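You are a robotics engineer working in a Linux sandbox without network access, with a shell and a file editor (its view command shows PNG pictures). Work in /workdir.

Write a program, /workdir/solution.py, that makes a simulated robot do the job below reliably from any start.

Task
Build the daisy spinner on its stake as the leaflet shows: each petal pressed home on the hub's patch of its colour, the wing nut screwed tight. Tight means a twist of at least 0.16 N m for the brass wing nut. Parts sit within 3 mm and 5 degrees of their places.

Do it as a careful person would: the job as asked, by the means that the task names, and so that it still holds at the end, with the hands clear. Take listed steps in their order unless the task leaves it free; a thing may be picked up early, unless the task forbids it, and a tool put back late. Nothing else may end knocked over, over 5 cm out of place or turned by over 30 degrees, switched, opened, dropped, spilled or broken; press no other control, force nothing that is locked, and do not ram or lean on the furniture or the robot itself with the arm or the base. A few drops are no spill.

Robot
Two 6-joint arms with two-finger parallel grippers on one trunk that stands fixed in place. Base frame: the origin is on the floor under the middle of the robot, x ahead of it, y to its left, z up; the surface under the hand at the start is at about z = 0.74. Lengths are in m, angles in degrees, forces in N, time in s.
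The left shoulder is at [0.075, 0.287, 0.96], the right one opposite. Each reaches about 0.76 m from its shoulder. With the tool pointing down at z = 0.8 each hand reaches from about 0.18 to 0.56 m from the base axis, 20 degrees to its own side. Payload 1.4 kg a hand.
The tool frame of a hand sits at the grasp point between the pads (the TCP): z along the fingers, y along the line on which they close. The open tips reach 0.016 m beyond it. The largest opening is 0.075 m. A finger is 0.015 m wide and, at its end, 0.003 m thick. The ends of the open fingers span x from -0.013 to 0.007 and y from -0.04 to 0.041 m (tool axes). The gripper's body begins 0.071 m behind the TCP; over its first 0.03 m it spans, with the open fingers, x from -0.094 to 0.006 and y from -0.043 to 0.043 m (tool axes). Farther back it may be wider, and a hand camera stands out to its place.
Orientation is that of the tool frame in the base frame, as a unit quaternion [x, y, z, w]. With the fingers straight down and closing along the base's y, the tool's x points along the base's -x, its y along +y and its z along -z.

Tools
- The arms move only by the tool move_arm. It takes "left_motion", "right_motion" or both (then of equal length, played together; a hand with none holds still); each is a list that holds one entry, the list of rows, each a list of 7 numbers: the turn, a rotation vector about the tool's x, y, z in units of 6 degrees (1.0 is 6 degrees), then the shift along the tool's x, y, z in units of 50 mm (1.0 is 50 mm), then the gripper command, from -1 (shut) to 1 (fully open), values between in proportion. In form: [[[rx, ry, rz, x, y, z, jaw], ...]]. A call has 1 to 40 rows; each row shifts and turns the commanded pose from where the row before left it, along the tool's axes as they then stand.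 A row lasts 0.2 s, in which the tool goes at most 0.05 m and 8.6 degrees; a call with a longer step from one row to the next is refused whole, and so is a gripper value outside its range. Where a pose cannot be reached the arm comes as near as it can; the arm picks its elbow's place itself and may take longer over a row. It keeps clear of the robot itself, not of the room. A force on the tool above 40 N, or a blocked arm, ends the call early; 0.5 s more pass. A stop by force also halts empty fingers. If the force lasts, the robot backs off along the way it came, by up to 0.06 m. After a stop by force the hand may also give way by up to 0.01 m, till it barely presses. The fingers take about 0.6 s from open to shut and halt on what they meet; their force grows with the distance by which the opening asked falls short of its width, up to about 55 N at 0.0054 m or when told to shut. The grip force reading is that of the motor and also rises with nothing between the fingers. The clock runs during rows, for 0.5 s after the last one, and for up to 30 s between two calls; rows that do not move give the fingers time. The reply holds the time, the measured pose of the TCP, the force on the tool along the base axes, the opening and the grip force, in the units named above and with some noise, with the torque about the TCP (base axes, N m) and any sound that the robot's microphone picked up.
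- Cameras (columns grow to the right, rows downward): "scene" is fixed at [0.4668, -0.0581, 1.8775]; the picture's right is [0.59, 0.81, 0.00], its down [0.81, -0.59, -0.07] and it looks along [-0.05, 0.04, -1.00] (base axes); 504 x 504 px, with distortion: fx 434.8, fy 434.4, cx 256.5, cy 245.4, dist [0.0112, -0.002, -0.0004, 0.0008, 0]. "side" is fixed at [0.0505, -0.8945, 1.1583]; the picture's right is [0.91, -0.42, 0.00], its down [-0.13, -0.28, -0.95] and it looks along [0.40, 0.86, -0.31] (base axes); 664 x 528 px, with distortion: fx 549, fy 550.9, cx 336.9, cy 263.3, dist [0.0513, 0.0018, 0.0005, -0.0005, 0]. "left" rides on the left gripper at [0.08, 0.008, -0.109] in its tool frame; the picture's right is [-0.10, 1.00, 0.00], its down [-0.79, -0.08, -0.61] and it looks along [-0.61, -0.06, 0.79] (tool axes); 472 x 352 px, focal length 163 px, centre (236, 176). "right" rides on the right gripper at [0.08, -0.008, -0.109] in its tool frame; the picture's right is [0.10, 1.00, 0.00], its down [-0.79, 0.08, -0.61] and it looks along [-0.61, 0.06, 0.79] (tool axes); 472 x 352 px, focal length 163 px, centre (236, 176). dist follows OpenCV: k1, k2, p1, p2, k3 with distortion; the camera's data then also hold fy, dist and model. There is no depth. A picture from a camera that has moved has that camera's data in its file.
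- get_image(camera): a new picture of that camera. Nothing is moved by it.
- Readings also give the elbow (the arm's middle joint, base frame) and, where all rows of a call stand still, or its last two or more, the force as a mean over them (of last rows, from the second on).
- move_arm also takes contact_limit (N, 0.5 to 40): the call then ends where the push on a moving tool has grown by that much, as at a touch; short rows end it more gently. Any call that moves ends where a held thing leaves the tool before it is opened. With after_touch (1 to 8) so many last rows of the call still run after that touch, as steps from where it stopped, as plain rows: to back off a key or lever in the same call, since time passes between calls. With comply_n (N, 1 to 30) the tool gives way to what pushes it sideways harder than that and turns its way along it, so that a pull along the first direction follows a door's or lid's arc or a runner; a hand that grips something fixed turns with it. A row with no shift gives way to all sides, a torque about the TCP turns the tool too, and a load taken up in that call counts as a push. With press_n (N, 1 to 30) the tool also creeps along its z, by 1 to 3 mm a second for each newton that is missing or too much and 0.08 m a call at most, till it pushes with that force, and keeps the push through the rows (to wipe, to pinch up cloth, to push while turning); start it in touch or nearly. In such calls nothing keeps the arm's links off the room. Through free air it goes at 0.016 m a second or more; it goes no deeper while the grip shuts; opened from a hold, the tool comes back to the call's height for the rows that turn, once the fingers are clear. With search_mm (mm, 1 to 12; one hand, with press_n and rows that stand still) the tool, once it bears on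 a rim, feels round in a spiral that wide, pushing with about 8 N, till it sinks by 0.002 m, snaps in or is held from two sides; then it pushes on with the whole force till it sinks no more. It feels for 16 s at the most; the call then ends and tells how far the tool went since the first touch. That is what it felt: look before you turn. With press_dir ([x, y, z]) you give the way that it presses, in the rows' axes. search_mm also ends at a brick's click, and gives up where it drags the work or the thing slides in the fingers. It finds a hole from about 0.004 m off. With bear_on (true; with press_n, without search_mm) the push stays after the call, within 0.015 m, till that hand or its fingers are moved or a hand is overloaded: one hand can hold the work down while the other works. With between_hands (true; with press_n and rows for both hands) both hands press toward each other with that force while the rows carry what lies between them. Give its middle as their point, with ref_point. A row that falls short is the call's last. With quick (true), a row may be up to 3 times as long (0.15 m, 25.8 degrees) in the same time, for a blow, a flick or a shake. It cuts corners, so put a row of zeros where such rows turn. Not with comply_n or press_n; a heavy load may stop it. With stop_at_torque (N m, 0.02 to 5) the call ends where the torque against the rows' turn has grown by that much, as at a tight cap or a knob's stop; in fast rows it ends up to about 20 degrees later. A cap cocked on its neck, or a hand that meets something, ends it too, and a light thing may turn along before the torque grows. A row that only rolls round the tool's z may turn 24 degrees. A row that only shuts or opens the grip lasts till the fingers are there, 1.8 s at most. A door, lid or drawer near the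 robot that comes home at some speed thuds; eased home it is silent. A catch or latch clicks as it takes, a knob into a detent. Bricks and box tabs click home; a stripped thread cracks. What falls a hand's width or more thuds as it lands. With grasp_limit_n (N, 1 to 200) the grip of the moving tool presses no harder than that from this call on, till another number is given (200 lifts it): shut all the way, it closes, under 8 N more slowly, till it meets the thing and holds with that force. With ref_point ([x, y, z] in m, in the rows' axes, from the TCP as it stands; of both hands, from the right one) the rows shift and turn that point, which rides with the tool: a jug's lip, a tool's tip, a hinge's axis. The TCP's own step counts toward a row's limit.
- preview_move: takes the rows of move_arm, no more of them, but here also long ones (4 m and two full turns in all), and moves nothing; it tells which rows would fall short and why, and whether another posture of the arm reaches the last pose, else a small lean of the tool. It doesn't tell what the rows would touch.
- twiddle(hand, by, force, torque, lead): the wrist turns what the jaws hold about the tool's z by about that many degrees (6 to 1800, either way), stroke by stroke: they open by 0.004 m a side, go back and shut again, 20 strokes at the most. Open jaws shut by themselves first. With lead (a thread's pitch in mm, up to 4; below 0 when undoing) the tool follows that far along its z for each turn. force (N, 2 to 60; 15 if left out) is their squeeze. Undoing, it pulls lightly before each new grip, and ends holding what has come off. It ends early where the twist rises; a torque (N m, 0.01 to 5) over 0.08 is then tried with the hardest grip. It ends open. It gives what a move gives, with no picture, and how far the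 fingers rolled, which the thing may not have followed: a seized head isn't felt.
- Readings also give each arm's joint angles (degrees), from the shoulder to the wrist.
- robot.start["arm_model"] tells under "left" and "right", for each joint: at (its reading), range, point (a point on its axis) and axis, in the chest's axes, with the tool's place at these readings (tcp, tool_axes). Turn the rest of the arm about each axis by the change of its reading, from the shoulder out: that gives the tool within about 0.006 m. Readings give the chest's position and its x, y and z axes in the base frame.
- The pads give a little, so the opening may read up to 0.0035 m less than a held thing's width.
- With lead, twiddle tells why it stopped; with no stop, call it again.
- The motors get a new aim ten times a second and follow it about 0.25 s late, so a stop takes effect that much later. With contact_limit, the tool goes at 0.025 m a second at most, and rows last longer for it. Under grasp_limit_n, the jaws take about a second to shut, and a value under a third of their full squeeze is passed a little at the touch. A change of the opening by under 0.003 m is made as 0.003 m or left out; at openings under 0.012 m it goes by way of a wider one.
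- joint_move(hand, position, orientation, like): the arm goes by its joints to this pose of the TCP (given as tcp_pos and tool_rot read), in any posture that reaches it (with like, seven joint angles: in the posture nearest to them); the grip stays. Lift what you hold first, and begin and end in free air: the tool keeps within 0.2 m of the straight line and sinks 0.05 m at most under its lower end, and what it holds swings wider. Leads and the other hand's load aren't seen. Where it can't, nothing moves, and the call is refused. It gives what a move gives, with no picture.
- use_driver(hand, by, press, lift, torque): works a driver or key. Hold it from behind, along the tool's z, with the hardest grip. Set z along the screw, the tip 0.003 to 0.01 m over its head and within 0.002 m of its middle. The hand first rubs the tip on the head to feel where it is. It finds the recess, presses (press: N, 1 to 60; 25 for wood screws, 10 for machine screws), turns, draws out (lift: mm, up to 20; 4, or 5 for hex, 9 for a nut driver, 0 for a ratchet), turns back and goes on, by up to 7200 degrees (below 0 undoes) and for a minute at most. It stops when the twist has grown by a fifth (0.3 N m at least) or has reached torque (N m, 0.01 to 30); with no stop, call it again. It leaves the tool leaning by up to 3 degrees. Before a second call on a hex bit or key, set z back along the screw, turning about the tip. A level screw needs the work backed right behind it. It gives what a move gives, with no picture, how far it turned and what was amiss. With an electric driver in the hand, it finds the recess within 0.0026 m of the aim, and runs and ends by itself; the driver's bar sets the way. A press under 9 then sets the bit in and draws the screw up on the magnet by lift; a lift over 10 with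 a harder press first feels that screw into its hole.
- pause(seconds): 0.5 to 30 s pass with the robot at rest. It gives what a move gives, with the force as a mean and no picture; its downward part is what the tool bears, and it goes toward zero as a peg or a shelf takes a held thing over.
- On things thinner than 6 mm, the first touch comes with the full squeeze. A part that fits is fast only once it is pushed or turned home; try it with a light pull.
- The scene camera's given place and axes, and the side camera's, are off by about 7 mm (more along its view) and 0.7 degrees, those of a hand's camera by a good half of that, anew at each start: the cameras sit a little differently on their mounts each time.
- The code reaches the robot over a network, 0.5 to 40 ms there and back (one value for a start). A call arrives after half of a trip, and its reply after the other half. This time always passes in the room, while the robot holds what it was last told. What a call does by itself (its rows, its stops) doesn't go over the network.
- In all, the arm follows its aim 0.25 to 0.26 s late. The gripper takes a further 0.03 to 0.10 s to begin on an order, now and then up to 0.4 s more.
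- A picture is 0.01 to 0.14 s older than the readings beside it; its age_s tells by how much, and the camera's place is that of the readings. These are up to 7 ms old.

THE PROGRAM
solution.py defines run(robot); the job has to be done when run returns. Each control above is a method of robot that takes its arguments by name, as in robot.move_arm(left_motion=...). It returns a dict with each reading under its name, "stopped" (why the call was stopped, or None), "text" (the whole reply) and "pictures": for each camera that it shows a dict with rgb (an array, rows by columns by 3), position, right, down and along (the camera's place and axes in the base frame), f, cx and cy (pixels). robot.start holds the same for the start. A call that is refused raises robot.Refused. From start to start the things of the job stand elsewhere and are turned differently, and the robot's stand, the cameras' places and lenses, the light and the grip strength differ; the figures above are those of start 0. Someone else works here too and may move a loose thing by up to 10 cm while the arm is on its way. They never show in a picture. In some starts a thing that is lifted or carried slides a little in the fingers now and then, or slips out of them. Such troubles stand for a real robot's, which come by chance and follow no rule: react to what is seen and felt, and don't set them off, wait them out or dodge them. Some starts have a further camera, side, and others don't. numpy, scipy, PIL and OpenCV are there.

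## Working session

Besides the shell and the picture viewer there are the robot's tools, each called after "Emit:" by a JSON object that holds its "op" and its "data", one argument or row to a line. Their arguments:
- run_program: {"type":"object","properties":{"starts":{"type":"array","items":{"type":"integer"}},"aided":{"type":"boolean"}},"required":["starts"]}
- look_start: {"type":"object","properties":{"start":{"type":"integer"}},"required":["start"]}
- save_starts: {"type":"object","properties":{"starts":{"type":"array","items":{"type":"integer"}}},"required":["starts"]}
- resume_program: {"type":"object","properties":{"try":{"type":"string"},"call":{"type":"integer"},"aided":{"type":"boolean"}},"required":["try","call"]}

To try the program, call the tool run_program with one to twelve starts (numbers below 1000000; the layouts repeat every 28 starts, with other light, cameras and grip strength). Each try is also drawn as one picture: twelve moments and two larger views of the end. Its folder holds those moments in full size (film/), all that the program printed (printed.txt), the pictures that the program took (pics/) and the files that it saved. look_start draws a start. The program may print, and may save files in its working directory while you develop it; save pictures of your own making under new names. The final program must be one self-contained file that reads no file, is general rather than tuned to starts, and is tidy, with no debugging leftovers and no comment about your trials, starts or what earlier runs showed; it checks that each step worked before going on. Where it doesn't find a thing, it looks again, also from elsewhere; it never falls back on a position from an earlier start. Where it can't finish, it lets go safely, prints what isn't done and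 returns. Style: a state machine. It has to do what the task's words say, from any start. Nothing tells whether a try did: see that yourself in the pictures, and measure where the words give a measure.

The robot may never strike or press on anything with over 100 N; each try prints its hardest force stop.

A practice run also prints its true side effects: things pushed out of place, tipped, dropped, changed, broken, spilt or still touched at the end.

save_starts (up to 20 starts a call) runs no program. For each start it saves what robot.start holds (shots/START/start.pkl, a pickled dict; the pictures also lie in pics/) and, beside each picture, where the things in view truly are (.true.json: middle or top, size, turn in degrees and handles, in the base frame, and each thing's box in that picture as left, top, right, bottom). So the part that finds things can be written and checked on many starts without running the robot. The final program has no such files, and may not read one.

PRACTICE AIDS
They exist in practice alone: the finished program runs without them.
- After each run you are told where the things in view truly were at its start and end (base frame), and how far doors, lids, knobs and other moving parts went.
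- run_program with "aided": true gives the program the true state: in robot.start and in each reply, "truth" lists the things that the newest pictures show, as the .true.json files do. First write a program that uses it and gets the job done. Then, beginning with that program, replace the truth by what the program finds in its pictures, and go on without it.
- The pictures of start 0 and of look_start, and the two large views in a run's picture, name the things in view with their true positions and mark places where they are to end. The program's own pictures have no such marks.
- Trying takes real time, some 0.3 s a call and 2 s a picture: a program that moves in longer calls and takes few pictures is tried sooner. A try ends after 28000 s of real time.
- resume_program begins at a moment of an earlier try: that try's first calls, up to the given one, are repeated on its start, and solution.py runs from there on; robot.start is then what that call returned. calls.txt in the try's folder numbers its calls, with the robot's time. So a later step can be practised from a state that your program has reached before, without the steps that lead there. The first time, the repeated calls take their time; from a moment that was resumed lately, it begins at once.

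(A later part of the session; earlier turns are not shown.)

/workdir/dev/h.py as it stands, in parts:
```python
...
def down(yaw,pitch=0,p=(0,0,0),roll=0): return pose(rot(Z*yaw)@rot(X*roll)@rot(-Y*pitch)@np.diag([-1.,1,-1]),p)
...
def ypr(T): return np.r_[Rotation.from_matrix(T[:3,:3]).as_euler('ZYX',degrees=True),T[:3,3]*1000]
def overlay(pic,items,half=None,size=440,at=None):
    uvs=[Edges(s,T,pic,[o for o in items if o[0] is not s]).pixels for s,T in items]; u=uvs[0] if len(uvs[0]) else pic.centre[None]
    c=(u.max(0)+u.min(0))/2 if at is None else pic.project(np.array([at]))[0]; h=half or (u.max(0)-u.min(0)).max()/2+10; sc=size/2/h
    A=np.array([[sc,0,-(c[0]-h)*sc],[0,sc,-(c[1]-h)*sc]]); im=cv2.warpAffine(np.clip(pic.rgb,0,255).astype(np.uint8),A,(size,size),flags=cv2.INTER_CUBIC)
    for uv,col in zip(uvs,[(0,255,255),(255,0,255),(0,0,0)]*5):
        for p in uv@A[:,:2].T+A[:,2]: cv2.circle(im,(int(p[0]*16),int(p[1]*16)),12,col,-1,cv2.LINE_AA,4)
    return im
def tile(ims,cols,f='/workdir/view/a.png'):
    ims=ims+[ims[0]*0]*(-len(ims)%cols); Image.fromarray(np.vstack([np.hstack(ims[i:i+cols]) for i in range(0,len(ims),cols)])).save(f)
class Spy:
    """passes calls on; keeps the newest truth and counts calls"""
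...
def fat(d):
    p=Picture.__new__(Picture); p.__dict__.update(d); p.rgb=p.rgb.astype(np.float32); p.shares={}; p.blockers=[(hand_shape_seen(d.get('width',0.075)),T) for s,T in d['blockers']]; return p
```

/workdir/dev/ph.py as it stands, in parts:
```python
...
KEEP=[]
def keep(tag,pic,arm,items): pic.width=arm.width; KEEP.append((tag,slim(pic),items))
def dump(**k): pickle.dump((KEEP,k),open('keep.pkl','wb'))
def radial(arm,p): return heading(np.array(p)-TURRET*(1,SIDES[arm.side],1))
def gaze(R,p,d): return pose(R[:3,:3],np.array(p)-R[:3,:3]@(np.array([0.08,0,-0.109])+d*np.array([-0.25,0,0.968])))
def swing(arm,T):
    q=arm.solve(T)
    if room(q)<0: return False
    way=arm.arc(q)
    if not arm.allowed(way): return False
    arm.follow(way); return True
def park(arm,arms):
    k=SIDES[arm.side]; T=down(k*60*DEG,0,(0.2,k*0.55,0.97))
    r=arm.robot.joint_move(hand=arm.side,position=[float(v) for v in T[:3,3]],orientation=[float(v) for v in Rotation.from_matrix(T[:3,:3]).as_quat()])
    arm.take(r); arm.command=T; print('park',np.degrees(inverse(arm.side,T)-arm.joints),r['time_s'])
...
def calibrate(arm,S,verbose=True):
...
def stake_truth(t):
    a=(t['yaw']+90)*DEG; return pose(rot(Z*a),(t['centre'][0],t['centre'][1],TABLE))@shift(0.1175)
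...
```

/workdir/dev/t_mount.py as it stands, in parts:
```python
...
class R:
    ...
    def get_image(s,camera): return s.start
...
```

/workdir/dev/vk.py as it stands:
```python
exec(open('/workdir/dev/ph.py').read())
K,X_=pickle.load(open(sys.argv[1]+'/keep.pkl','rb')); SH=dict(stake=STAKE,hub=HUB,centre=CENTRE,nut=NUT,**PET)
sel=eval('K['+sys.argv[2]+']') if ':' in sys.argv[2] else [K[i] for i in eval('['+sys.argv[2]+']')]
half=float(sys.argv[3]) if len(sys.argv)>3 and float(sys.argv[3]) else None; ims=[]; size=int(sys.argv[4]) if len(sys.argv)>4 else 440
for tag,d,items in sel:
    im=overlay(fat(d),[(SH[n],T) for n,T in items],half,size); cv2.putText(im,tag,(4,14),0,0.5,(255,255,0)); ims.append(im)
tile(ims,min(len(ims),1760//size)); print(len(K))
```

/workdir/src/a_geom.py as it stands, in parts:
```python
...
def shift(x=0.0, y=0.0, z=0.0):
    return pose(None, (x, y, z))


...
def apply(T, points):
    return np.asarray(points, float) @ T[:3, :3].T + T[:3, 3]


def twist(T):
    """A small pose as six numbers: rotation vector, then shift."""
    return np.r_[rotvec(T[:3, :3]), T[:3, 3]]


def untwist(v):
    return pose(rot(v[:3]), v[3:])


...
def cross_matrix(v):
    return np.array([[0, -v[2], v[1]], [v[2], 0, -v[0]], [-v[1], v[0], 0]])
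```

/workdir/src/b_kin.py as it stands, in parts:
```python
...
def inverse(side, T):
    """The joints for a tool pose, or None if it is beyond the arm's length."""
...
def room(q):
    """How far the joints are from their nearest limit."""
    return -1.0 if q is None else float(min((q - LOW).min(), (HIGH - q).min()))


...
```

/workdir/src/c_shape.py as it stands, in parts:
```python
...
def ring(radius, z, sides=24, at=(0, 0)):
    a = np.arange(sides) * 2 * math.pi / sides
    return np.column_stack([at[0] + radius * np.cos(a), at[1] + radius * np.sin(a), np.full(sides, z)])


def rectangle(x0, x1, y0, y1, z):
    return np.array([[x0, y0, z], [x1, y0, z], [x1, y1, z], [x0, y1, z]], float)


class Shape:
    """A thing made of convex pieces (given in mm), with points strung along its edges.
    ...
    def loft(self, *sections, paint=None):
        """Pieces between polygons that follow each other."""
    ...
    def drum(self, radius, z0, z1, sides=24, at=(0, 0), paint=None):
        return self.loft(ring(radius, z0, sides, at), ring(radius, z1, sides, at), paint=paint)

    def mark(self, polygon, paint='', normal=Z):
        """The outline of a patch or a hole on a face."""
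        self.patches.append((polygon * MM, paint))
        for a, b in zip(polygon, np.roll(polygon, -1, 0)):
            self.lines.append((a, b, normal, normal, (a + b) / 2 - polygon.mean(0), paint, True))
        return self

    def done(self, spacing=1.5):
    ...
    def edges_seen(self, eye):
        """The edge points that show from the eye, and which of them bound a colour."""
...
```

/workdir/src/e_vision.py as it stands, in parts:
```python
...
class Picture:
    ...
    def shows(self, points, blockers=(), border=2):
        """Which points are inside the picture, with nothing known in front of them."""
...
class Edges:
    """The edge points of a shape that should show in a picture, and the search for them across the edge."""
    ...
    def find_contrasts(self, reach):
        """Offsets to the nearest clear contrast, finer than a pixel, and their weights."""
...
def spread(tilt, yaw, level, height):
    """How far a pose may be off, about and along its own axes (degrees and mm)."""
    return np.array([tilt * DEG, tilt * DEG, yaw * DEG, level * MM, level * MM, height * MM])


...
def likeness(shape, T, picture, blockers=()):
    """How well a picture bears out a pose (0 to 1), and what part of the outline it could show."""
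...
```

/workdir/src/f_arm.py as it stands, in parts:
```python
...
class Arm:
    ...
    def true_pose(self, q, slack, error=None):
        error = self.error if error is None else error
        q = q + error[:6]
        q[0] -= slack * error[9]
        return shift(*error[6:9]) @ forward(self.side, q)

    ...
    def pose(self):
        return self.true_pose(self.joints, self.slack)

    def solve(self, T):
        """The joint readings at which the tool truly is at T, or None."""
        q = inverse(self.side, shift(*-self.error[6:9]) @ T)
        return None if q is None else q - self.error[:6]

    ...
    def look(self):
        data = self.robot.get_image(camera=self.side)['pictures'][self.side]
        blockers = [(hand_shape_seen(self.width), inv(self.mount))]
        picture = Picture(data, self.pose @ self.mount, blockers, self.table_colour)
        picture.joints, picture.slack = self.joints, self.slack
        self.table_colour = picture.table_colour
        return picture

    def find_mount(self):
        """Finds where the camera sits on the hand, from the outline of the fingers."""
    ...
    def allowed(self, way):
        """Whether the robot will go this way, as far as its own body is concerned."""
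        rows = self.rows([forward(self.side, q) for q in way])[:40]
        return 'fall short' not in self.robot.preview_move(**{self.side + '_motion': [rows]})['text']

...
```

View /workdir/view/a.png

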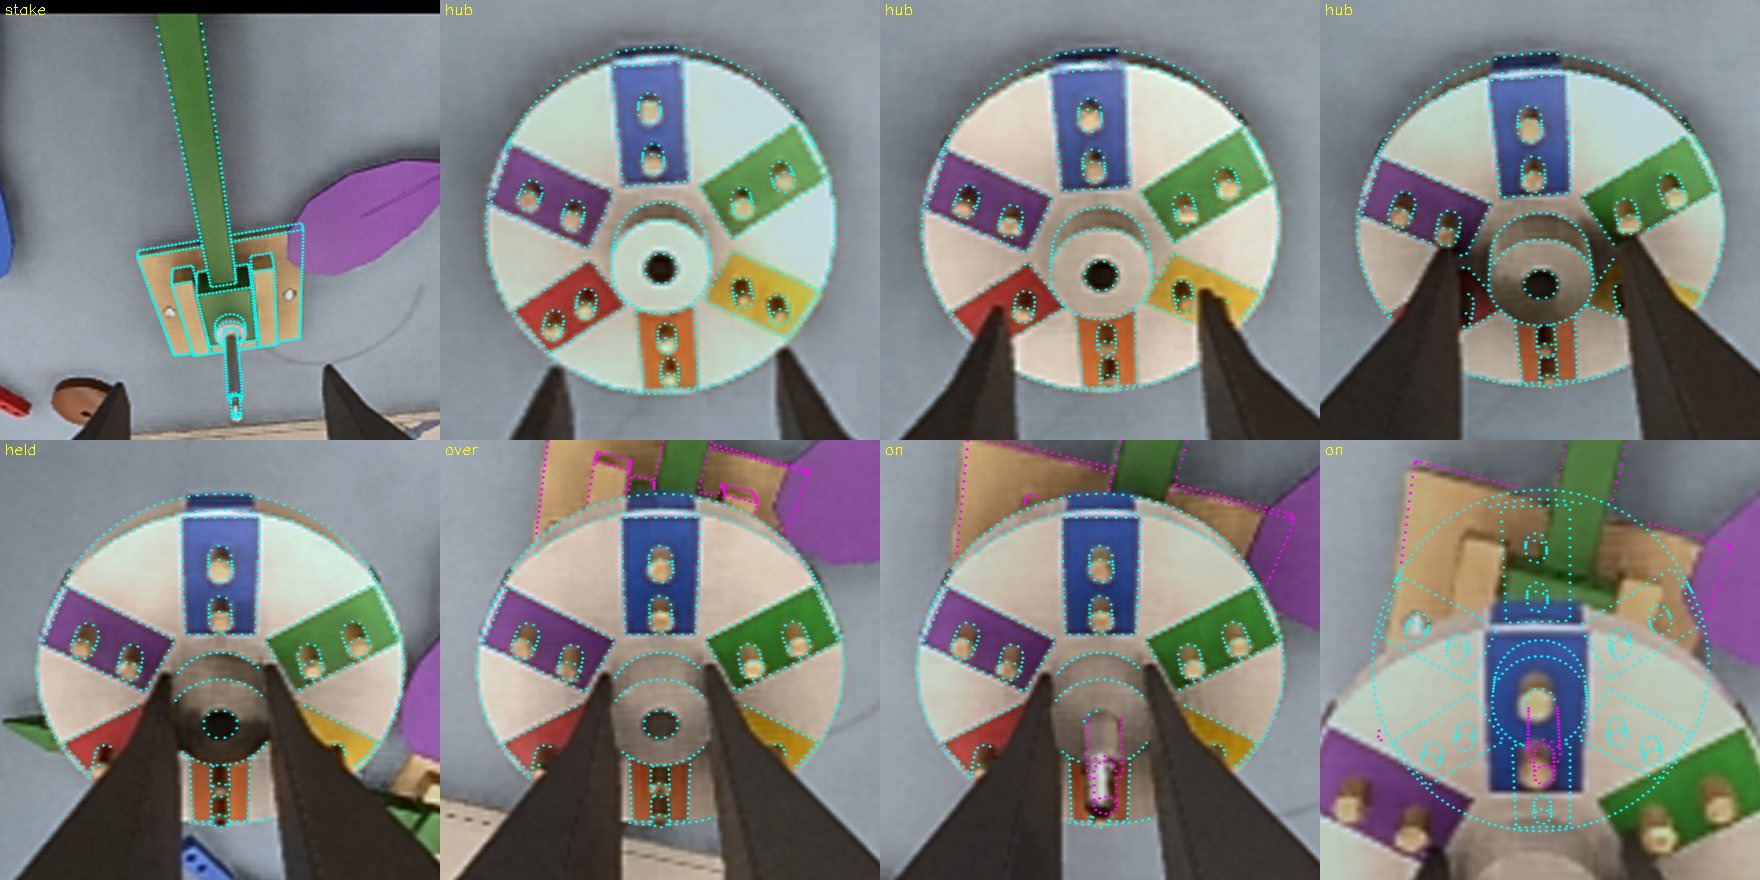

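```bash
cd /workdir
cat > solution.py <<'E'
exec(open('/workdir/dev/ph.py').read())
def run(robot):
    robot=Spy(robot); A={h:Arm(robot,h) for h in SIDES}; out={}
    try:
        for a in A.values(): a.find_mount()
        for a in A.values(): park(a,0)
        sc=robot.get_image(camera='scene'); tr=dict(robot.truth); out['scene']=sc['pictures']['scene']; out['truth']=tr
        S=stake_truth(tr['spinner stake'])
        for h,a in A.items():
            k=SIDES[h]; swing(a,down(-k*20*DEG,0,(0.33,k*0.2,0.95))); calibrate(a,S,False)
            for name,t in tr.items():
                p=np.array(t['centre']); D=np.linalg.norm((p-TURRET*(1,k,1))[:2])
                if 'leaflet' in name or 'pot' in name or 'stake' in name or D>0.56 or (p[1]*k<-0.03): continue
                for yaw,pitch,d in ((-60,0,0.2),(50,15,0.185)):
                    for extra in (0,12,-12,25):
                        R=pose(rot(Z*radial(a,p))@rot(-Y*extra*DEG))@down(yaw*DEG,pitch*DEG); T=gaze(R,p,d)
                        if room(a.solve(T))<0 or room(a.solve(shift(z=0.06)@T))<0: continue
                        if not swing(a,shift(z=0.06)@T): continue
                        if swing(a,T): keep(name,a.look(),a,[])
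                        swing(a,shift(z=0.06)@T); break
            out[h]=dict(error=a.error,mount=a.mount,last=len(KEEP)); swing(a,down(-k*20*DEG,0,(0.33,k*0.2,0.95))); swing(a,down(k*60*DEG,0,(0.2,k*0.55,0.97)))
        a=A['left']
        for yaw in (0,90):
          for z in (0.76,0.80,0.85,0.9):
            lo,hi=0.12,0.36
            for i in range(6):
                m=(lo+hi)/2; q=inverse('left',down((yaw-30)*DEG,0,(m,0.1,z))); ok=room(q)>0 and a.allowed(a.arc(inverse('left',down(-30*DEG,0,(0.33,0.1,0.95))))+a.arc(q,inverse('left',down(-30*DEG,0,(0.33,0.1,0.95)))))
                lo,hi=(lo,m) if ok else (m,hi)
            print('limit',yaw-30,z,round(hi,3),end='; ')
    except Exception:
        import traceback; traceback.print_exc()
    dump(**out)
E
```

```text
(no output)
```

Emit:
{"op": "run_program", "data": {
  "starts": [1,3,12,19],
  "aided": true
}}

```text
start 1: the program ran to its end; ended at 238 s after 263 calls; force stops 0; side effects: none; picture: runs/010_start1/film.png
truly, at the start (base frame, m): spinner hub middle [0.305, 0.17, 0.752], turned -129.0 degrees; daisy centre middle [0.557, -0.079, 0.748], turned 40.0 degrees; red petal middle [0.498, -0.153, 0.749], turned -162.0 degrees; orange petal middle [0.428, 0.317, 0.771], turned 30.0 degrees; yellow petal middle [0.267, -0.277, 0.748], turned -82.0 degrees; green petal middle [0.224, 0.346, 0.748], turned 52.0 degrees; blue petal middle [0.381, -0.054, 0.748], turned 83.0 degrees; purple petal middle [0.427, 0.143, 0.748], turned -10.0 degrees; brass wing nut middle [0.28, -0.118, 0.748], turned -73.0 degrees; spinner stake middle [0.358, 0.05, 0.787], turned -90.0 degrees; right petal rack middle [0.427, -0.229, 0.754], turned -99.0 degrees; left petal rack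 middle [0.365, 0.309, 0.754], turned 90.0 degrees; daisy spinner leaflet middle [0.724, 0.12, 0.873], turned -93.0 degrees
truly, at the end (base frame, m): spinner hub middle [0.305, 0.17, 0.752], turned -129.0 degrees; daisy centre middle [0.557, -0.079, 0.748], turned 40.0 degrees; red petal middle [0.498, -0.153, 0.749], turned -162.0 degrees; orange petal middle [0.428, 0.317, 0.771], turned 30.0 degrees; yellow petal middle [0.267, -0.277, 0.748], turned -82.0 degrees; green petal middle [0.224, 0.346, 0.748], turned 52.0 degrees; blue petal middle [0.381, -0.054, 0.748], turned 83.0 degrees; purple petal middle [0.427, 0.143, 0.748], turned -10.0 degrees; brass wing nut middle [0.28, -0.118, 0.748], turned -73.0 degrees; left petal rack middle [0.365, 0.309, 0.754], turned 90.0 degrees
park [ 0.27 -0.71  0.43  0.13 -0.21  0.21] 1.9
park [-0.33  0.66  0.44  0.12  0.27 -0.44] 3.5
left err [-0.67  0.    0.53  2.54  1.3   2.03] [12.27 -0.84  3.24] 0.17592908490472567 miss [2.37 3.6  2.79 6.15 3.34 2.95 3.66]
right err [-0.29  0.22  0.42 -1.95 -0.13  0.07] [-8.5  -0.14  6.5 ] 0.1235662611777092 miss [3.34 2.59 2.08 6.25 2.75 3.44 4.04]
limit -30 0.76 0.203; limit -30 0.8 0.203; limit -30 0.85 0.191; limit -30 0.9 0.124; limit 60 0.76 0.221; limit 60 0.8 0.221; limit 60 0.85 0.206; limit 60 0.9 0.154;

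start 3: the program ran to its end; ended at 262 s after 289 calls; force stops 0; side effects: none; picture: runs/010_start3/film.png
truly, at the start (base frame, m): spinner hub middle [0.441, 0.007, 0.752], turned -6.0 degrees; daisy centre middle [0.484, 0.207, 0.748], turned 176.0 degrees; red petal middle [0.422, -0.207, 0.768], turned -80.0 degrees; orange petal middle [0.29, 0.371, 0.748], turned 132.0 degrees; yellow petal middle [0.262, 0.017, 0.748], turned -173.0 degrees; green petal middle [0.589, 0.344, 0.748], turned -103.0 degrees; blue petal middle [0.257, -0.156, 0.748], turned -34.0 degrees; purple petal middle [0.361, 0.21, 0.748], turned 89.0 degrees; brass wing nut middle [0.215, 0.171, 0.748], turned 179.0 degrees; spinner stake middle [0.357, 0.1, 0.787], turned -90.0 degrees; right petal rack middle [0.478, -0.159, 0.754], turned -55.0 degrees; left petal rack middle [0.472, 0.346, 0.754], turned 85.0 degrees
truly, at the end (base frame, m): spinner hub middle [0.441, 0.007, 0.752], turned -6.0 degrees; daisy centre middle [0.484, 0.207, 0.748], turned 176.0 degrees; red petal middle [0.422, -0.207, 0.768], turned -80.0 degrees; orange petal middle [0.29, 0.371, 0.748], turned 132.0 degrees; yellow petal middle [0.262, 0.017, 0.748], turned -173.0 degrees; green petal middle [0.589, 0.344, 0.748], turned -103.0 degrees; blue petal middle [0.257, -0.156, 0.748], turned -34.0 degrees; purple petal middle [0.361, 0.21, 0.748], turned 89.0 degrees; brass wing nut middle [0.215, 0.171, 0.748], turned 179.0 degrees; left petal rack middle [0.472, 0.346, 0.754], turned 85.0 degrees
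park [ 0.16  0.78 -0.99  0.8  -0.08  0.34] 1.9
park [-0.36  0.5  -0.58  0.62  0.49 -0.63] 3.6
left err [-0.92  0.03 -0.58 -4.57  1.46 -2.47] [-23.21   5.79   2.64] 0.12637556202541794 miss [1.28 1.3  1.6  5.17 3.72 1.66 1.94]
right err [-0.56  0.4  -0.16 -1.92  0.12  2.89] [-12.62  -1.81   4.8 ] 0.1383639586337415 miss [1.49 2.94 1.65 5.34 2.6  3.87 3.56]
limit -30 0.76 0.203; limit -30 0.8 0.203; limit -30 0.85 0.191; limit -30 0.9 0.124; limit 60 0.76 0.221; limit 60 0.8 0.221; limit 60 0.85 0.206; limit 60 0.9 0.154;

start 12: the program ran to its end; ended at 209 s after 232 calls; force stops 0; side effects: none; picture: runs/010_start12/film.png
truly, at the start (base frame, m): spinner hub middle [0.399, 0.327, 0.752], turned 101.0 degrees; daisy centre middle [0.305, -0.279, 0.748], turned 94.0 degrees; red petal middle [0.588, -0.064, 0.748], turned 75.0 degrees; orange petal middle [0.334, 0.145, 0.748], turned -141.0 degrees; yellow petal middle [0.406, -0.325, 0.754], turned -178.0 degrees; green petal middle [0.453, -0.085, 0.748], turned 141.0 degrees; blue petal middle [0.527, -0.342, 0.749], turned -46.0 degrees; purple petal middle [0.633, 0.128, 0.749], turned -1.0 degrees; brass wing nut middle [0.33, -0.097, 0.748], turned -179.0 degrees; right petal rack middle [0.486, -0.26, 0.754], turned -94.0 degrees; spinner stake middle [0.408, 0.0, 0.787], turned -90.0 degrees; left petal rack middle [0.509, 0.186, 0.754], turned 100.0 degrees
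truly, at the end (base frame, m): spinner hub middle [0.399, 0.327, 0.752], turned 101.0 degrees; daisy centre middle [0.305, -0.279, 0.748], turned 94.0 degrees; red petal middle [0.588, -0.064, 0.748], turned 75.0 degrees; orange petal middle [0.334, 0.145, 0.748], turned -141.0 degrees; yellow petal middle [0.406, -0.325, 0.754], turned -178.0 degrees; green petal middle [0.453, -0.085, 0.748], turned 141.0 degrees; blue petal middle [0.527, -0.342, 0.749], turned -46.0 degrees; purple petal middle [0.633, 0.128, 0.749], turned -1.0 degrees; brass wing nut middle [0.33, -0.097, 0.748], turned -179.0 degrees
park [ 0.31 -0.49  0.15  0.75 -0.57  0.28] 2.1
park [-0.37  0.68 -0.68  0.41  0.01 -0.13] 3.6
left err [ 0.24 -0.1   0.12  1.97 -1.28 -0.99] [7.57 3.01 0.48] 0.1709646575449853 miss [2.2  2.13 4.98 4.42 2.42 4.47 3.27]
right err [-0.08  0.19 -0.24  1.79 -0.35 -4.02] [5.4  3.66 0.94] 0.11839563854144361 miss [2.19 2.56 3.32 4.16 2.64 1.75 3.38]
limit -30 0.76 0.203; limit -30 0.8 0.203; limit -30 0.85 0.191; limit -30 0.9 0.124; limit 60 0.76 0.221; limit 60 0.8 0.221; limit 60 0.85 0.203; limit 60 0.9 0.154;

start 19: the program ran to its end; ended at 209 s after 246 calls; force stops 0; side effects: none; picture: runs/010_start19/film.png
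truly, at the start (base frame, m): spinner hub middle [0.404, 0.159, 0.752], turned 152.0 degrees; daisy centre middle [0.437, -0.062, 0.748], turned 155.0 degrees; red petal middle [0.429, -0.209, 0.771], turned -80.0 degrees; orange petal middle [0.395, 0.397, 0.748], turned -174.0 degrees; yellow petal middle [0.441, -0.032, 0.758], turned 70.0 degrees; green petal middle [0.591, 0.17, 0.748], turned 15.0 degrees; blue petal middle [0.548, -0.278, 0.748], turned -29.0 degrees; purple petal middle [0.506, 0.319, 0.771], turned 143.0 degrees; brass wing nut middle [0.592, -0.053, 0.748], turned 161.0 degrees; right petal rack middle [0.428, -0.2, 0.754], turned -80.0 degrees; left petal rack middle [0.506, 0.311, 0.754], turned 83.0 degrees; spinner stake middle [0.458, 0.05, 0.787], turned -90.0 degrees
truly, at the end (base frame, m): spinner hub middle [0.404, 0.159, 0.752], turned 152.0 degrees; daisy centre middle [0.437, -0.062, 0.748], turned 155.0 degrees; red petal middle [0.429, -0.209, 0.771], turned -80.0 degrees; orange petal middle [0.395, 0.397, 0.748], turned -174.0 degrees; yellow petal middle [0.441, -0.032, 0.758], turned 70.0 degrees; green petal middle [0.591, 0.17, 0.748], turned 15.0 degrees; blue petal middle [0.548, -0.278, 0.748], turned -29.0 degrees; purple petal middle [0.506, 0.319, 0.771], turned 143.0 degrees; brass wing nut middle [0.592, -0.053, 0.748], turned 161.0 degrees; left petal rack middle [0.506, 0.311, 0.754], turned 83.0 degrees
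park [ 0.34  0.47 -0.5   0.14 -0.48 -0.75] 1.2
park [-0.35  0.32  0.12  0.5   0.51 -0.12] 2.8
left err [-0.39  0.48  0.1   3.23  1.22 -1.25] [13.4   2.03  2.48] 0.12332457335820192 miss [2.08 2.42 3.64 4.72 3.06 3.66 1.19]
right err [-0.62  1.63 -0.6   2.51  1.81 -1.36] [ 9.48 -4.94  8.17] 0.0442899735689173 miss [4.26 2.67 4.04 3.11 8.61 3.47 4.33]
limit -30 0.76 0.199; limit -30 0.8 0.203; limit -30 0.85 0.191; limit -30 0.9 0.124; limit 60 0.76 0.221; limit 60 0.8 0.217; limit 60 0.85 0.203; limit 60 0.9 0.154;
```

```bash
cd /workdir
python3 - <<'E'
exec(open('/workdir/dev/ph.py').read())
ims=[]
for r in (1,12,19):
    K,X_=pickle.load(open(f'runs/010_start{r}/keep.pkl','rb'))
    for tag,d,it in K:
        if 'rack' in tag and len(ims)<6 and (r!=12 or 'left' in tag) and (r!=1 or 'right' in tag): ims.append(cv2.resize(np.clip(d['rgb'].astype(np.float32),0,255).astype(np.uint8)[0:210,110:390],(840,630),interpolation=cv2.INTER_CUBIC))
tile(ims,2)
E
```

```text
(no output)
```

View /workdir/view/a.png

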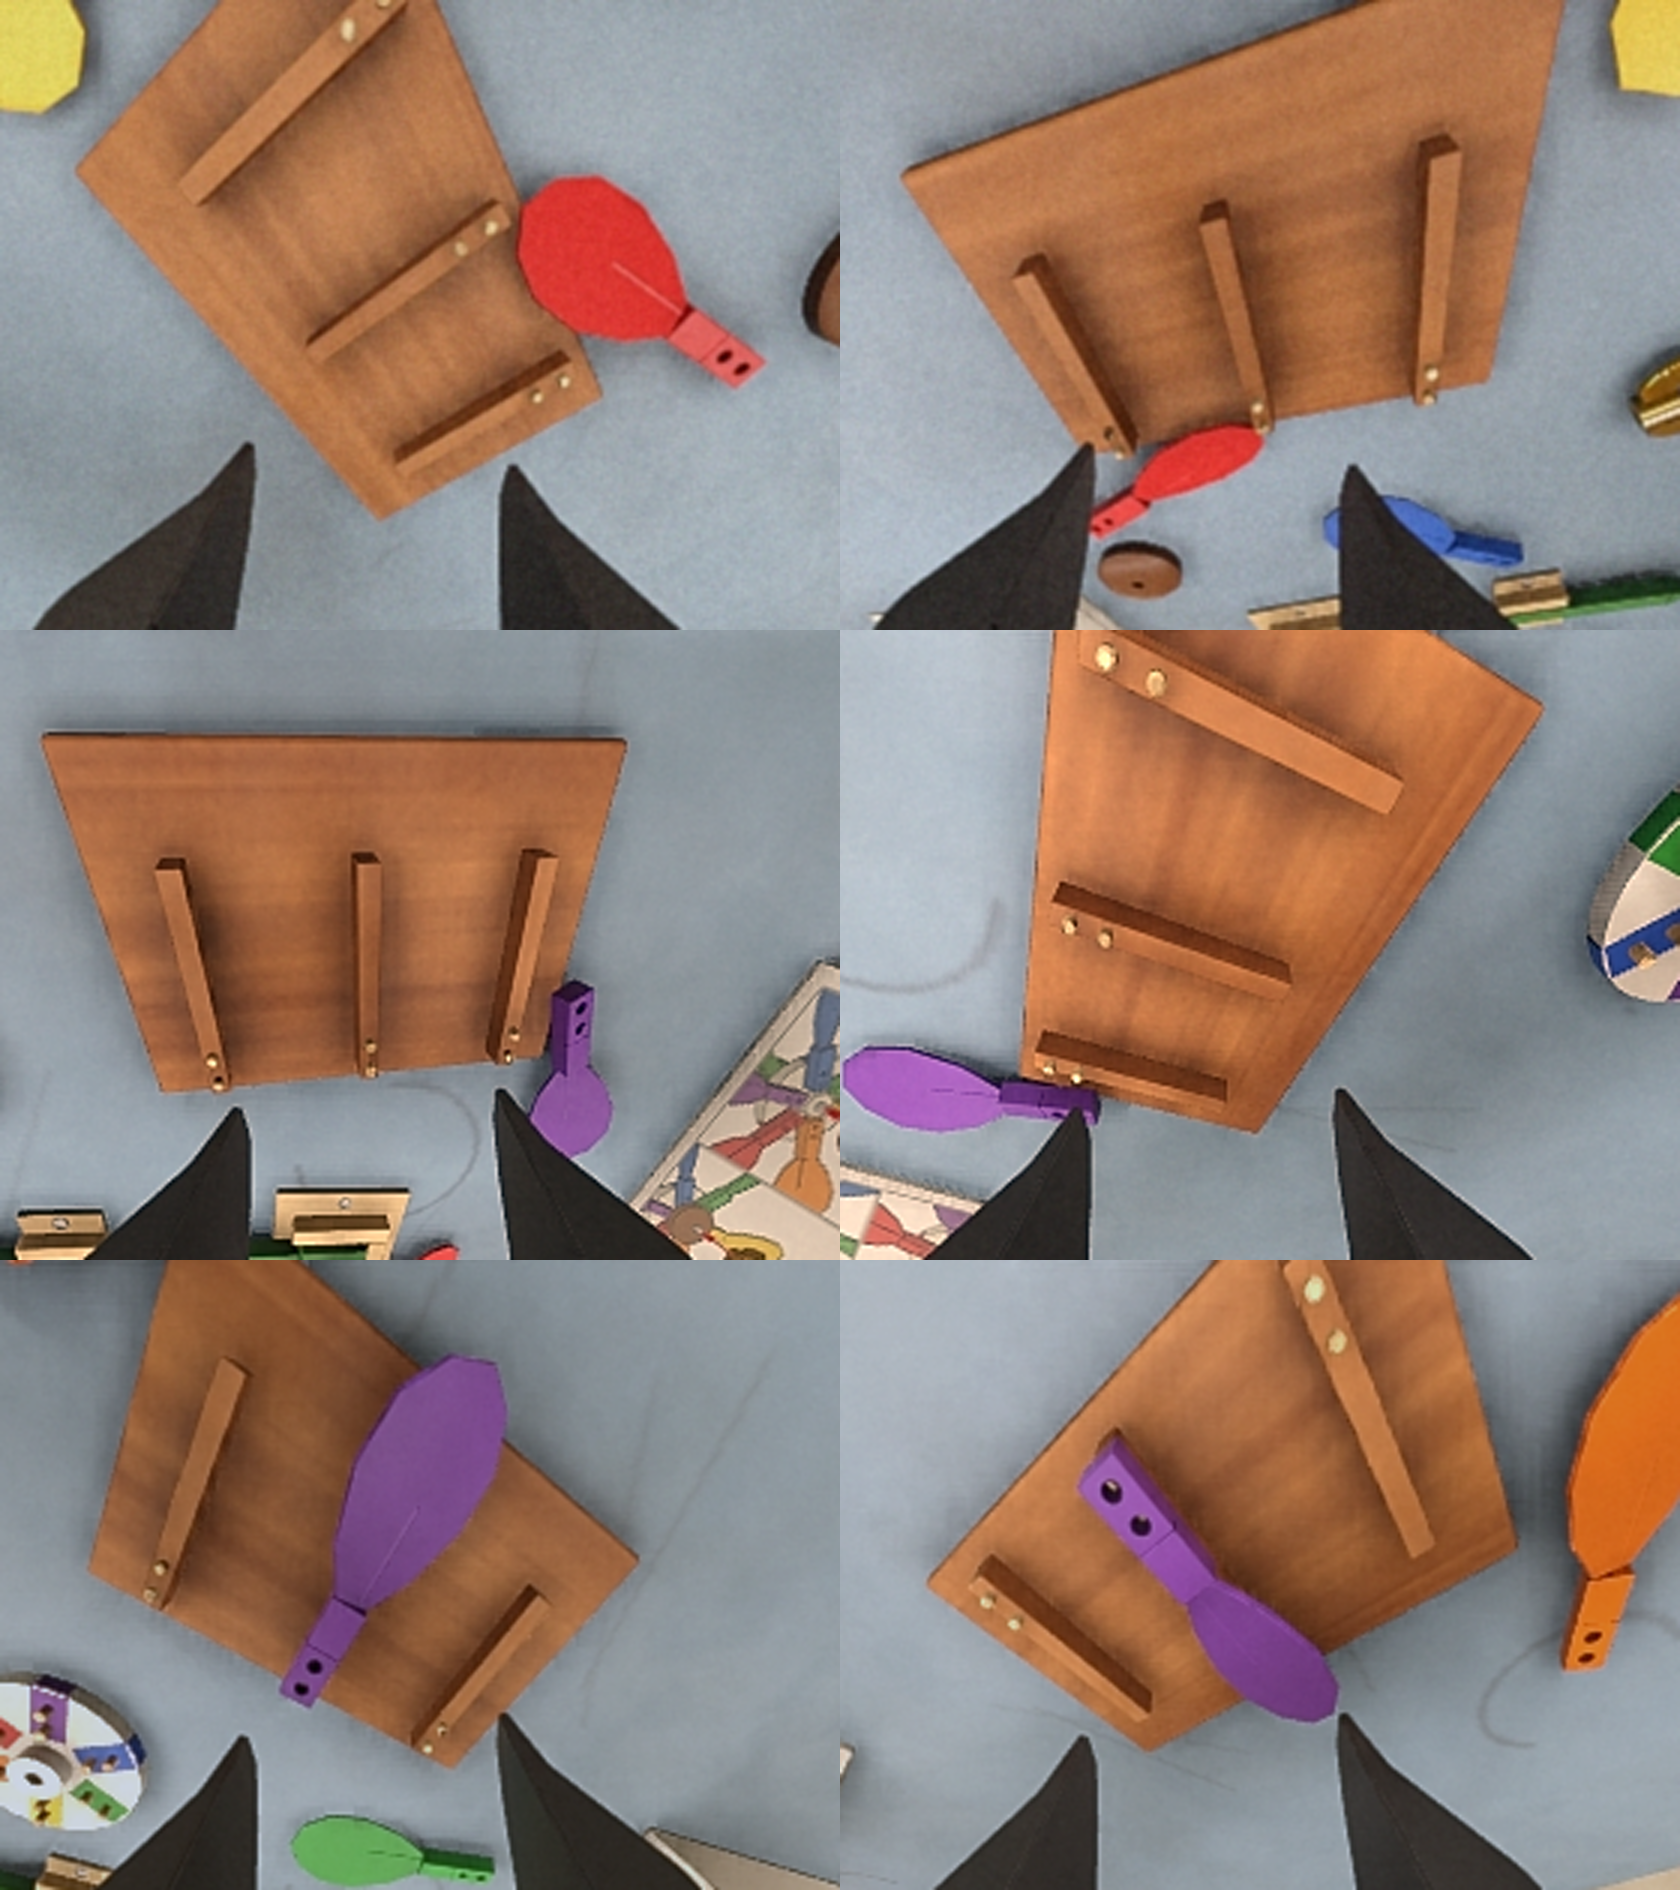

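```bash
cd /workdir; cat > dev/ba.py <<'E'
exec(open('/workdir/dev/ph.py').read())
def upright(x,half,z0,z1): return np.array([[x,-half,z0],[x,half,z0],[x,half,z1],[x,-half,z1]],float)
def b_stake(p):
    s=Shape().box(p['hx0'],p['hx1'],-p['hw'],p['hw'],p['hz0'],p['hz'],'green')
    s.loft(upright(p['hx0'],p['sw'],p['sz0'],p['sz1']),upright(p['sx'],p['sw'],p['sz0'],p['sz1']),upright(p['px'],0.5,(p['sz0']+p['sz1'])/2-.5,(p['sz0']+p['sz1'])/2+.5),paint='green')
    return s.drum(p['wr'],p['hz'],p['wz'],paint='').drum(p['ar'],p['wz'],p['az'],12,paint='').drum(p['tr'],p['az'],p['tz'],12,paint='')
def b_nest(p):
    s=Shape().box(-p['cx'],p['cx'],-p['cw'],p['cw'],0,p['cz'],'pine').box(p['ex'],p['ex1'],-p['ri'],p['ri'],p['cz'],p['rz'],'').box(p['qx0'],p['qx1'],-p['qw'],p['qw'],0,p['cz'],'pine')
    for k in (-1,1): s.box(p['rx0'],p['rx1'],k*p['ri'],k*p['ro'],p['cz'],p['rz'],'').box(p['qr0'],p['qr1'],k*p['qi'],k*p['qo'],p['cz'],p['qz'],'')
    return s
def b_hub(p):
    s=Shape().drum(p['R'],0,p['t'],48,paint='').drum(p['rb'],p['t'],p['h'],paint='').mark(ring(p['rh'],p['h'],12))
    for c,a in PATCHES.items():
        R=rot(Z*a*DEG); s.mark(rectangle(p['a0'],p['a1'],-p['w'],p['w'],p['pz'])@R.T,c)
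        for r in (p['p1'],p['p2']): s.drum(p['rp'],p['t'],p['hp'],8,r*R[:2,0],paint='')
    return s
def b_petal(p,c='red'):
    s=Shape().box(p['x0'],p['x1'],-p['w'],p['w'],0,p['H'],c)
    for x in (-p['sep'],p['sep']): s.mark(ring(p['rh'],p['H'],10,(x,0)))
    half=[(p[f'b{i}'],p[f'v{i}']) for i in range(6)]; o=np.array(half+[(x,-y) for x,y in half[::-1]])
    return s.loft(*[np.column_stack([o,np.full(len(o),z)])@rot(X*p['tw']*DEG).T+p['zc']*Z for z in (-p['th'],p['th'])],paint=c)
def b_centre(p): return Shape().loft(ring(p['r'],0,40),ring(p['r'],p['h'],40),ring(16,p['h1'],40),ring(4,p['h2'],40),paint='brown').mark(ring(p['rh'],p['h2'],12))
def b_nut(p):
    s=Shape().drum(p['r'],0,p['h'],20,paint='brass'); o=np.array([(7.5,p['az'])]+[(p[c+'x'],p[c+'z']) for c in 'bcdef']+[(7.5,p['gz'])])
    for k in (-1,1): s.loft(*[np.column_stack([k*o[:,0],np.full(len(o),y),o[:,1]]) for y in (-p['th'],p['th'])],paint='brass')
    return s
def b_rack(p):
    s=Shape().box(-p['a'],p['a'],-p['b'],p['b'],0,p['t'],'wood')
    for y in (-p['sp'],0,p['sp']): s.box(p['x0'],p['x1'],y-p['w'],y+p['w'],p['t'],p['h'],'')
    return s
PAR=dict(stake=dict(hx0=-24.8,hx1=14.8,hw=14.8,hz0=6,hz=26,sw=6.9,sz0=7,sz1=21,sx=-226,px=-250,wr=8.8,wz=36,ar=3.8,az=78.5,tr=2.3,tz=89),
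 nest=dict(cx=39.6,cw=44.5,cz=6,ex=16.2,ex1=27.6,ri=16.2,ro=27.6,rz=20,rx0=-29.4,rx1=27.6,qx0=-170,qx1=-131,qr0=-170,qr1=-131,qw=29.8,qi=8,qo=17.4,qz=18.5),
 hub=dict(R=44,t=12,rb=12,h=24,rh=4,a0=16.5,a1=42.5,w=8,pz=12.2,p1=23.5,p2=34.5,rp=2.5,hp=20),
 petal=dict(x0=-12,x1=35,w=7,H=11.7,sep=5.5,rh=2.9,tw=27,zc=7.3,th=1.1,b0=36,v0=9,b1=48.8,v1=17.3,b2=70.9,v2=23.5,b3=91,v3=22.4,b4=104.5,v4=14,b5=110.5,v5=3),
 centre=dict(r=28,h=9,h1=14,h2=16,rh=3.9),nut=dict(r=8.5,h=13.4,th=1.5,az=3,gz=10.8,bx=15.1,bz=2.4,cx=20,cz=8.1,dx=23,dz=20.2,ex=19.3,ez=24.8,fx=12.8,fz=21.2),
 rack=dict(a=60,b=90,t=8,sp=60,x0=-52,x1=31,w=4,h=23))
if os.path.exists('dev/par.pkl') and 'fresh' not in sys.argv: PAR=pickle.load(open('dev/par.pkl','rb'))
FIX={'stake':['hz0'],'centre':['h1']}
B=dict(stake=b_stake,nest=b_nest,hub=b_hub,petal=b_petal,centre=b_centre,nut=b_nut,rack=b_rack); SP=dict(stake=2,nest=2.5,hub=2,petal=1.5,centre=2,nut=1.2,rack=4)
def make(kind,col=None):
    s=(B[kind](PAR[kind],col) if col else B[kind](PAR[kind])).done(SP[kind])
    if kind=='centre': s.creased|=abs(s.points[:,2]-PAR[kind]['h']*MM)<0.1*MM
    return s
def lpts(m,line,part):
    a=np.array([l[0] for l in m.lines]); b=np.array([l[1] for l in m.lines]); return (a[line]+(b-a)[line]*part)*MM
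def derivs(kind):
    m=B[kind](PAR[kind]); a=np.array([l[0] for l in m.lines]); b=np.array([l[1] for l in m.lines]); c=np.maximum(1,np.round(np.linalg.norm(b-a,axis=1)/SP[kind])).astype(int)
    line,part=np.repeat(np.arange(len(a)),c),np.concatenate([(np.arange(k)+.5)/k for k in c])[:,None]; P=lpts(m,line,part)
    return P,np.stack([(lpts(B[kind]({**PAR[kind],n:PAR[kind][n]+0.01}),line,part)-P)/0.01 for n in PAR[kind]],2)
class FA(Arm):
    def __init__(s,side,error,mount): s.side,s.error,s.mount=side,error.copy(),mount
pics=[]; objs=[]; arms=[]
for r in (1,3,12,19):
    K,Xo=pickle.load(open(f'runs/010_start{r}/keep.pkl','rb')); A={h:FA(h,Xo[h]['error'],Xo[h]['mount']) for h in SIDES}; arms+=A.values(); mine=[]
    for i,(tag,d,it) in enumerate(K):
        p=fat(d); p.arm=A['left' if i<Xo['left']['last'] else 'right']; p.pose=p.arm.true_pose(p.joints,p.slack)@p.arm.mount; p.d=np.zeros(6); p.tag=tag; p.run=r; mine.append(p)
    pics+=mine
    for name,t in Xo['truth'].items():
        c=np.array(t['centre']); yaw=t['yaw']*DEG; flat=pose(rot(Z*yaw),(c[0],c[1],TABLE)); new=[]
        if 'stake' in name: new=[('stake',None,[stake_truth(t)]),('nest',None,[stake_truth(t)])]
        elif 'hub' in name: new=[('hub',None,[flat])]
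        elif 'centre' in name: new=[('centre',None,[flat])]
        elif 'rack' in name: new=[('rack',None,[flat])]
        elif 'nut' in name: new=[('nut',None,[pose(rot(Z*yaw)@rot(X*s*90*DEG),c)@shift(z=-0.0125) for s in (1,-1)])]
        elif 'petal' in name and t['tilt'] in (0,13): col=name.split()[0]; new=[('petal',col,[pose(rot(Z*(yaw+PATCHES[col]*DEG))@rot(-X*t['tilt']*DEG),c)@shift(-0.049,0,-0.0073)])]
        for kind,col,Ts in new:
            sh=make(kind,col); P=apply(Ts[0],sh.middle); vs=[p for p in mine if p.shows(P[None],border=15)[0] and np.linalg.norm(p.pose[:3,3]-P)<(0.3 if kind in('stake','nest','rack') else 0.25)]
            if len(vs)<2: continue
            res=[]
            for T in Ts:
                T,_=fit(sh,T,vs,spread(2,2,3,3) if kind in('petal','nut') else spread(0.1,1,2,0.3),(4,)+FINE); res.append((np.mean([likeness(sh,T,p)[0] for p in vs]),T))
            l,T=max(res,key=lambda x:x[0]); vs=[p for p in vs if likeness(sh,T,p)[0]>0.45]
            if len(vs)>=2: objs.append(dict(kind=kind,col=col,T=T,vs=vs,run=r,name=name,T0=Ts[0]))
            else: print('drop',r,name,l)
    for p in mine: p.shares={}
print(len(pics),len(objs),sum(len(o['vs']) for o in objs))
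ix={};N=0
def alloc(k,n):
    global N; ix[k]=np.arange(N,N+n); N+=n
for k in PAR: alloc(k,len(PAR[k]))
for o in objs: alloc(id(o),6)
for a in arms: alloc(id(a),10)
for p in pics: alloc(id(p),6)
PS=np.r_[[0.06*DEG]*3,[0.3*MM]*3]
def adj(T): R,t=T[:3,:3],T[:3,3]; return np.block([[R,np.zeros((3,3))],[cross_matrix(t)@R,R]])
for reach in (2,1.75,1.5,1.5,1.25):
    H=np.zeros((N,N)); g=np.zeros(N); D={k:derivs(k) for k in PAR}; stats={}
    for k in PAR: H[ix[k],ix[k]]+=[1e6 if n in FIX.get(k,()) else 0.3 for n in PAR[k]]
    for a in arms: H[ix[id(a)],ix[id(a)]]+=ERROR_SPREAD**-2; g[ix[id(a)]]+=(a.error-USUAL_ERROR)/ERROR_SPREAD**2
    for p in pics:
        cam=lambda e:p.arm.true_pose(p.joints,p.slack,e)@p.arm.mount@untwist(p.d); p.pose=cam(p.arm.error)
        p.J=np.column_stack([twist(inv(p.pose)@cam(p.arm.error+1e-6*e))/1e-6 for e in np.eye(10)]); H[ix[id(p)],ix[id(p)]]+=PS**-2; g[ix[id(p)]]+=p.d/PS**2
    for o in objs:
        o['sh']=make(o['kind'],o['col'])
    for o in objs:
        sh=o['sh']; T=o['T']; i=ix[id(o)]
        sg=spread(0.02,1,1 if o['kind']!='nest' else 5,0.05) if o['kind'] in('hub','centre','rack','nest','stake') else spread(50,50,50,50)
        if o['kind']=='centre': sg[2]=1e-4
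        H[i,i]+=sg**-2; g[i]+=twist(inv(o['T0'])@T)/sg**2*(o['kind'] not in('nut',))
        bl=[(b['sh'],b['T']) for b in objs if b['run']==o['run'] and b is not o and np.linalg.norm(b['T'][:3,3]-T[:3,3])<0.15]
        for p in o['vs']:
            k,_=sh.edges_seen(apply(inv(T),p.pose[:3,3])); k=k[p.shows(apply(T,sh.points[k]),bl)]; e=Edges(sh,T,p,bl)
            if len(k)<5: continue
            off,w=e.find_contrasts(reach); local=inv(p.pose)@T; seen=apply(local,e.points); flat=seen[:,:2]/seen[:,2:]
            push=(np.column_stack([e.across,-np.sum(e.across*flat,1)])*p.f/seen[:,2:])@local[:3,:3]; Jo=np.hstack([np.cross(e.points,push),push]); Jc=-Jo@adj(inv(local))
            J=np.hstack([np.einsum('ni,nik->nk',push,D[o['kind']][1][k]),Jo,Jc@p.J,Jc]); stats.setdefault(o['kind'],[]).append(abs(off[w>0])); w=w/(1+(off/(0.3*reach))**2)/0.8**2
            ii=np.r_[ix[o['kind']],i,ix[id(p.arm)],ix[id(p)]]; H[np.ix_(ii,ii)]+=J.T@(J*w[:,None]); g[ii]+=J.T@(w*-off)
    x=-np.linalg.solve(H,g)*1.3
    for k in PAR:
        for n,v in zip(PAR[k],x[ix[k]]): PAR[k][n]+=v
    for o in objs: o['T']=o['T']@untwist(x[ix[id(o)]])
    for a in arms: a.error+=x[ix[id(a)]]
    for p in pics: p.d+=x[ix[id(p)]]
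    print(reach,{k:round(float(np.median(np.concatenate(v))),2) for k,v in stats.items()})
sd=np.sqrt(np.diag(np.linalg.inv(H)))
for k in PAR: print(k,' '.join(f'{n}={v:.2f}'+(f'({s:.1f})' if s>0.25 else '') for (n,v),s in zip(PAR[k].items(),sd[ix[k]])))
for a in arms: print(a.side,np.degrees(a.error[:6]),a.error[6:9]*1000,np.degrees(a.error[9]).round(2))
d=np.array([p.d for p in pics]); print('view',np.degrees(d[:,:3].std(0)),d[:,3:].std(0)*1000)
for o in objs:
    if o['kind'] in('petal','nut','stake','nest') and o['run'] in(1,19): print(o['run'],o['name'],o['kind'],len(o['vs']),ypr(o['T']))
pickle.dump(PAR,open('dev/par.pkl','wb')); ims=[]
for kind,n in (('stake',2),('nest',1),('petal',4),('centre',2),('nut',2),('rack',1)):
    c=sorted([(np.linalg.norm(p.pose[:3,3]-o['T'][:3,3]),j,o,p) for j,o in enumerate(objs) if o['kind']==kind for p in o['vs']],key=lambda x:x[0])[:3*n:3]
    ims+=[overlay(p,[(o['sh'],o['T'])],*((55,440,apply(o['T'],[0,0,0.04])) if kind in('stake','nest') else ())) for _,_,o,p in c]
tile(ims,4)
E
time python3 dev/ba.py fresh
```

```text
142 45 304
2 {'hub': 0.48, 'centre': 0.42, 'petal': 0.41, 'nut': 0.46, 'stake': 0.4, 'nest': 0.43, 'rack': 0.52}
1.75 {'hub': 0.27, 'centre': 0.2, 'petal': 0.28, 'nut': 0.35, 'stake': 0.25, 'nest': 0.31, 'rack': 0.37}
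1.5 {'hub': 0.2, 'centre': 0.15, 'petal': 0.24, 'nut': 0.3, 'stake': 0.21, 'nest': 0.28, 'rack': 0.32}
1.5 {'hub': 0.17, 'centre': 0.15, 'petal': 0.22, 'nut': 0.26, 'stake': 0.2, 'nest': 0.26, 'rack': 0.3}
1.25 {'hub': 0.16, 'centre': 0.15, 'petal': 0.2, 'nut': 0.22, 'stake': 0.19, 'nest': 0.25, 'rack': 0.25}
stake hx0=-25.03 hx1=14.43 hw=14.69 hz0=6.00 hz=24.68 sw=6.81 sz0=6.48 sz1=19.09 sx=-228.51(0.3) px=-253.25(0.3) wr=9.13 wz=32.19 ar=3.87 az=75.93 tr=2.04 tz=88.61
nest cx=39.64 cw=44.50 cz=4.82 ex=16.96 ex1=28.09 ri=16.09 ro=27.53 rz=18.29 rx0=-29.06 rx1=28.08 qx0=-169.97 qx1=-130.87 qr0=-170.12 qr1=-130.70 qw=29.62 qi=7.93 qo=17.64 qz=16.60
hub R=44.28 t=11.46 rb=12.16 h=23.50 rh=4.24 a0=16.60 a1=42.85 w=7.96 pz=11.45 p1=23.62 p2=34.65 rp=2.52 hp=19.21
petal x0=-11.90 x1=33.03 w=6.88 H=11.16 sep=5.50 rh=2.87 tw=27.68 zc=7.01 th=0.89 b0=33.12 v0=7.41 b1=48.39 v1=17.04 b2=70.26 v2=23.55 b3=90.30 v3=22.01 b4=104.22 v4=13.08 b5=109.84 v5=0.78(0.3)
centre r=28.02 h=9.42 h1=14.00 h2=15.63 rh=4.16
nut r=8.44 h=14.07 th=1.51 az=3.09 gz=12.25(0.3) bx=15.05 bz=2.20 cx=19.86 cz=8.18(0.4) dx=22.73 dz=20.16 ex=18.84 ez=24.62 fx=12.70 fz=21.21(0.3)
rack a=59.95 b=89.83 t=6.88 sp=61.92 x0=-51.78 x1=29.84 w=3.71 h=21.94
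left [-0.64 -0.18  0.5   2.63  1.13  2.03] [12.1  -0.46  0.37] 0.16
right [ 0.18  0.22  0.27 -1.96  0.06  0.43] [-5.77 -4.28  4.95] 0.14
left [-0.63  0.57 -0.88 -4.49  1.25 -2.25] [-23.09   4.02   3.9 ] 0.12
right [-0.13 -0.22 -0.21 -1.59  0.2   3.24] [-9.04 -5.09 -1.61] 0.16
left [ 0.17  0.04 -0.1   1.95 -1.49 -1.11] [ 7.35  4.5  -0.8 ] 0.17
right [-0.04  0.46 -0.44  1.58 -0.16 -4.03] [4.6  1.5  0.89] 0.14
left [-0.24  0.14  0.2   3.37  0.65 -1.13] [14.36  2.85 -0.24] 0.13
right [-0.33  1.2  -0.79  2.86  1.85 -1.04] [10.98 -7.09  2.84] 0.09
view [0.06 0.06 0.05] [0.36 0.34 0.33]
1 orange petal petal 4 [ 89.65  -0.17  -0.38 426.95 269.45 762.61]
1 yellow petal petal 2 [  38.29    1.74  -12.52  230.18 -311.22  742.88]
1 green petal petal 2 [-127.99    1.82  -14.63  250.84  386.64  742.65]
1 blue petal petal 8 [-37.96   1.44 -12.66 342.78 -25.44 742.26]
1 brass wing nut nut 3 [ -72.7     0.51   89.8   290.92 -116.26  748.78]
1 spinner stake stake 15 [  0.07   0.02   0.   475.36  50.01 740.01]
1 spinner stake nest 18 [  0.06  -0.     0.   474.82  49.99 739.99]
19 red petal petal 6 [ -79.98    0.43   -0.68  421.34 -162.57  763.11]
19 orange petal petal 4 [-115.29    1.05  -13.65  415.51  444.12  740.92]
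19 green petal petal 3 [-165.35    0.41  -13.43  638.45  185.34  740.86]
19 blue petal petal 4 [-150.04    0.69  -12.46  591.15 -254.98  739.7 ]
19 purple petal petal 5 [ 83.23  -0.16   0.2  501.99 272.39 762.44]
19 brass wing nut nut 3 [161.35  -0.58  89.91 588.69 -64.67 748.51]
19 spinner stake stake 15 [  0.02   0.02  -0.   575.78  50.21 739.98]
19 spinner stake nest 17 [ -0.04   0.    -0.   575.14  50.02 740.05]
real	0m17.832s
user	0m17.574s
sys	0m0.617s
```

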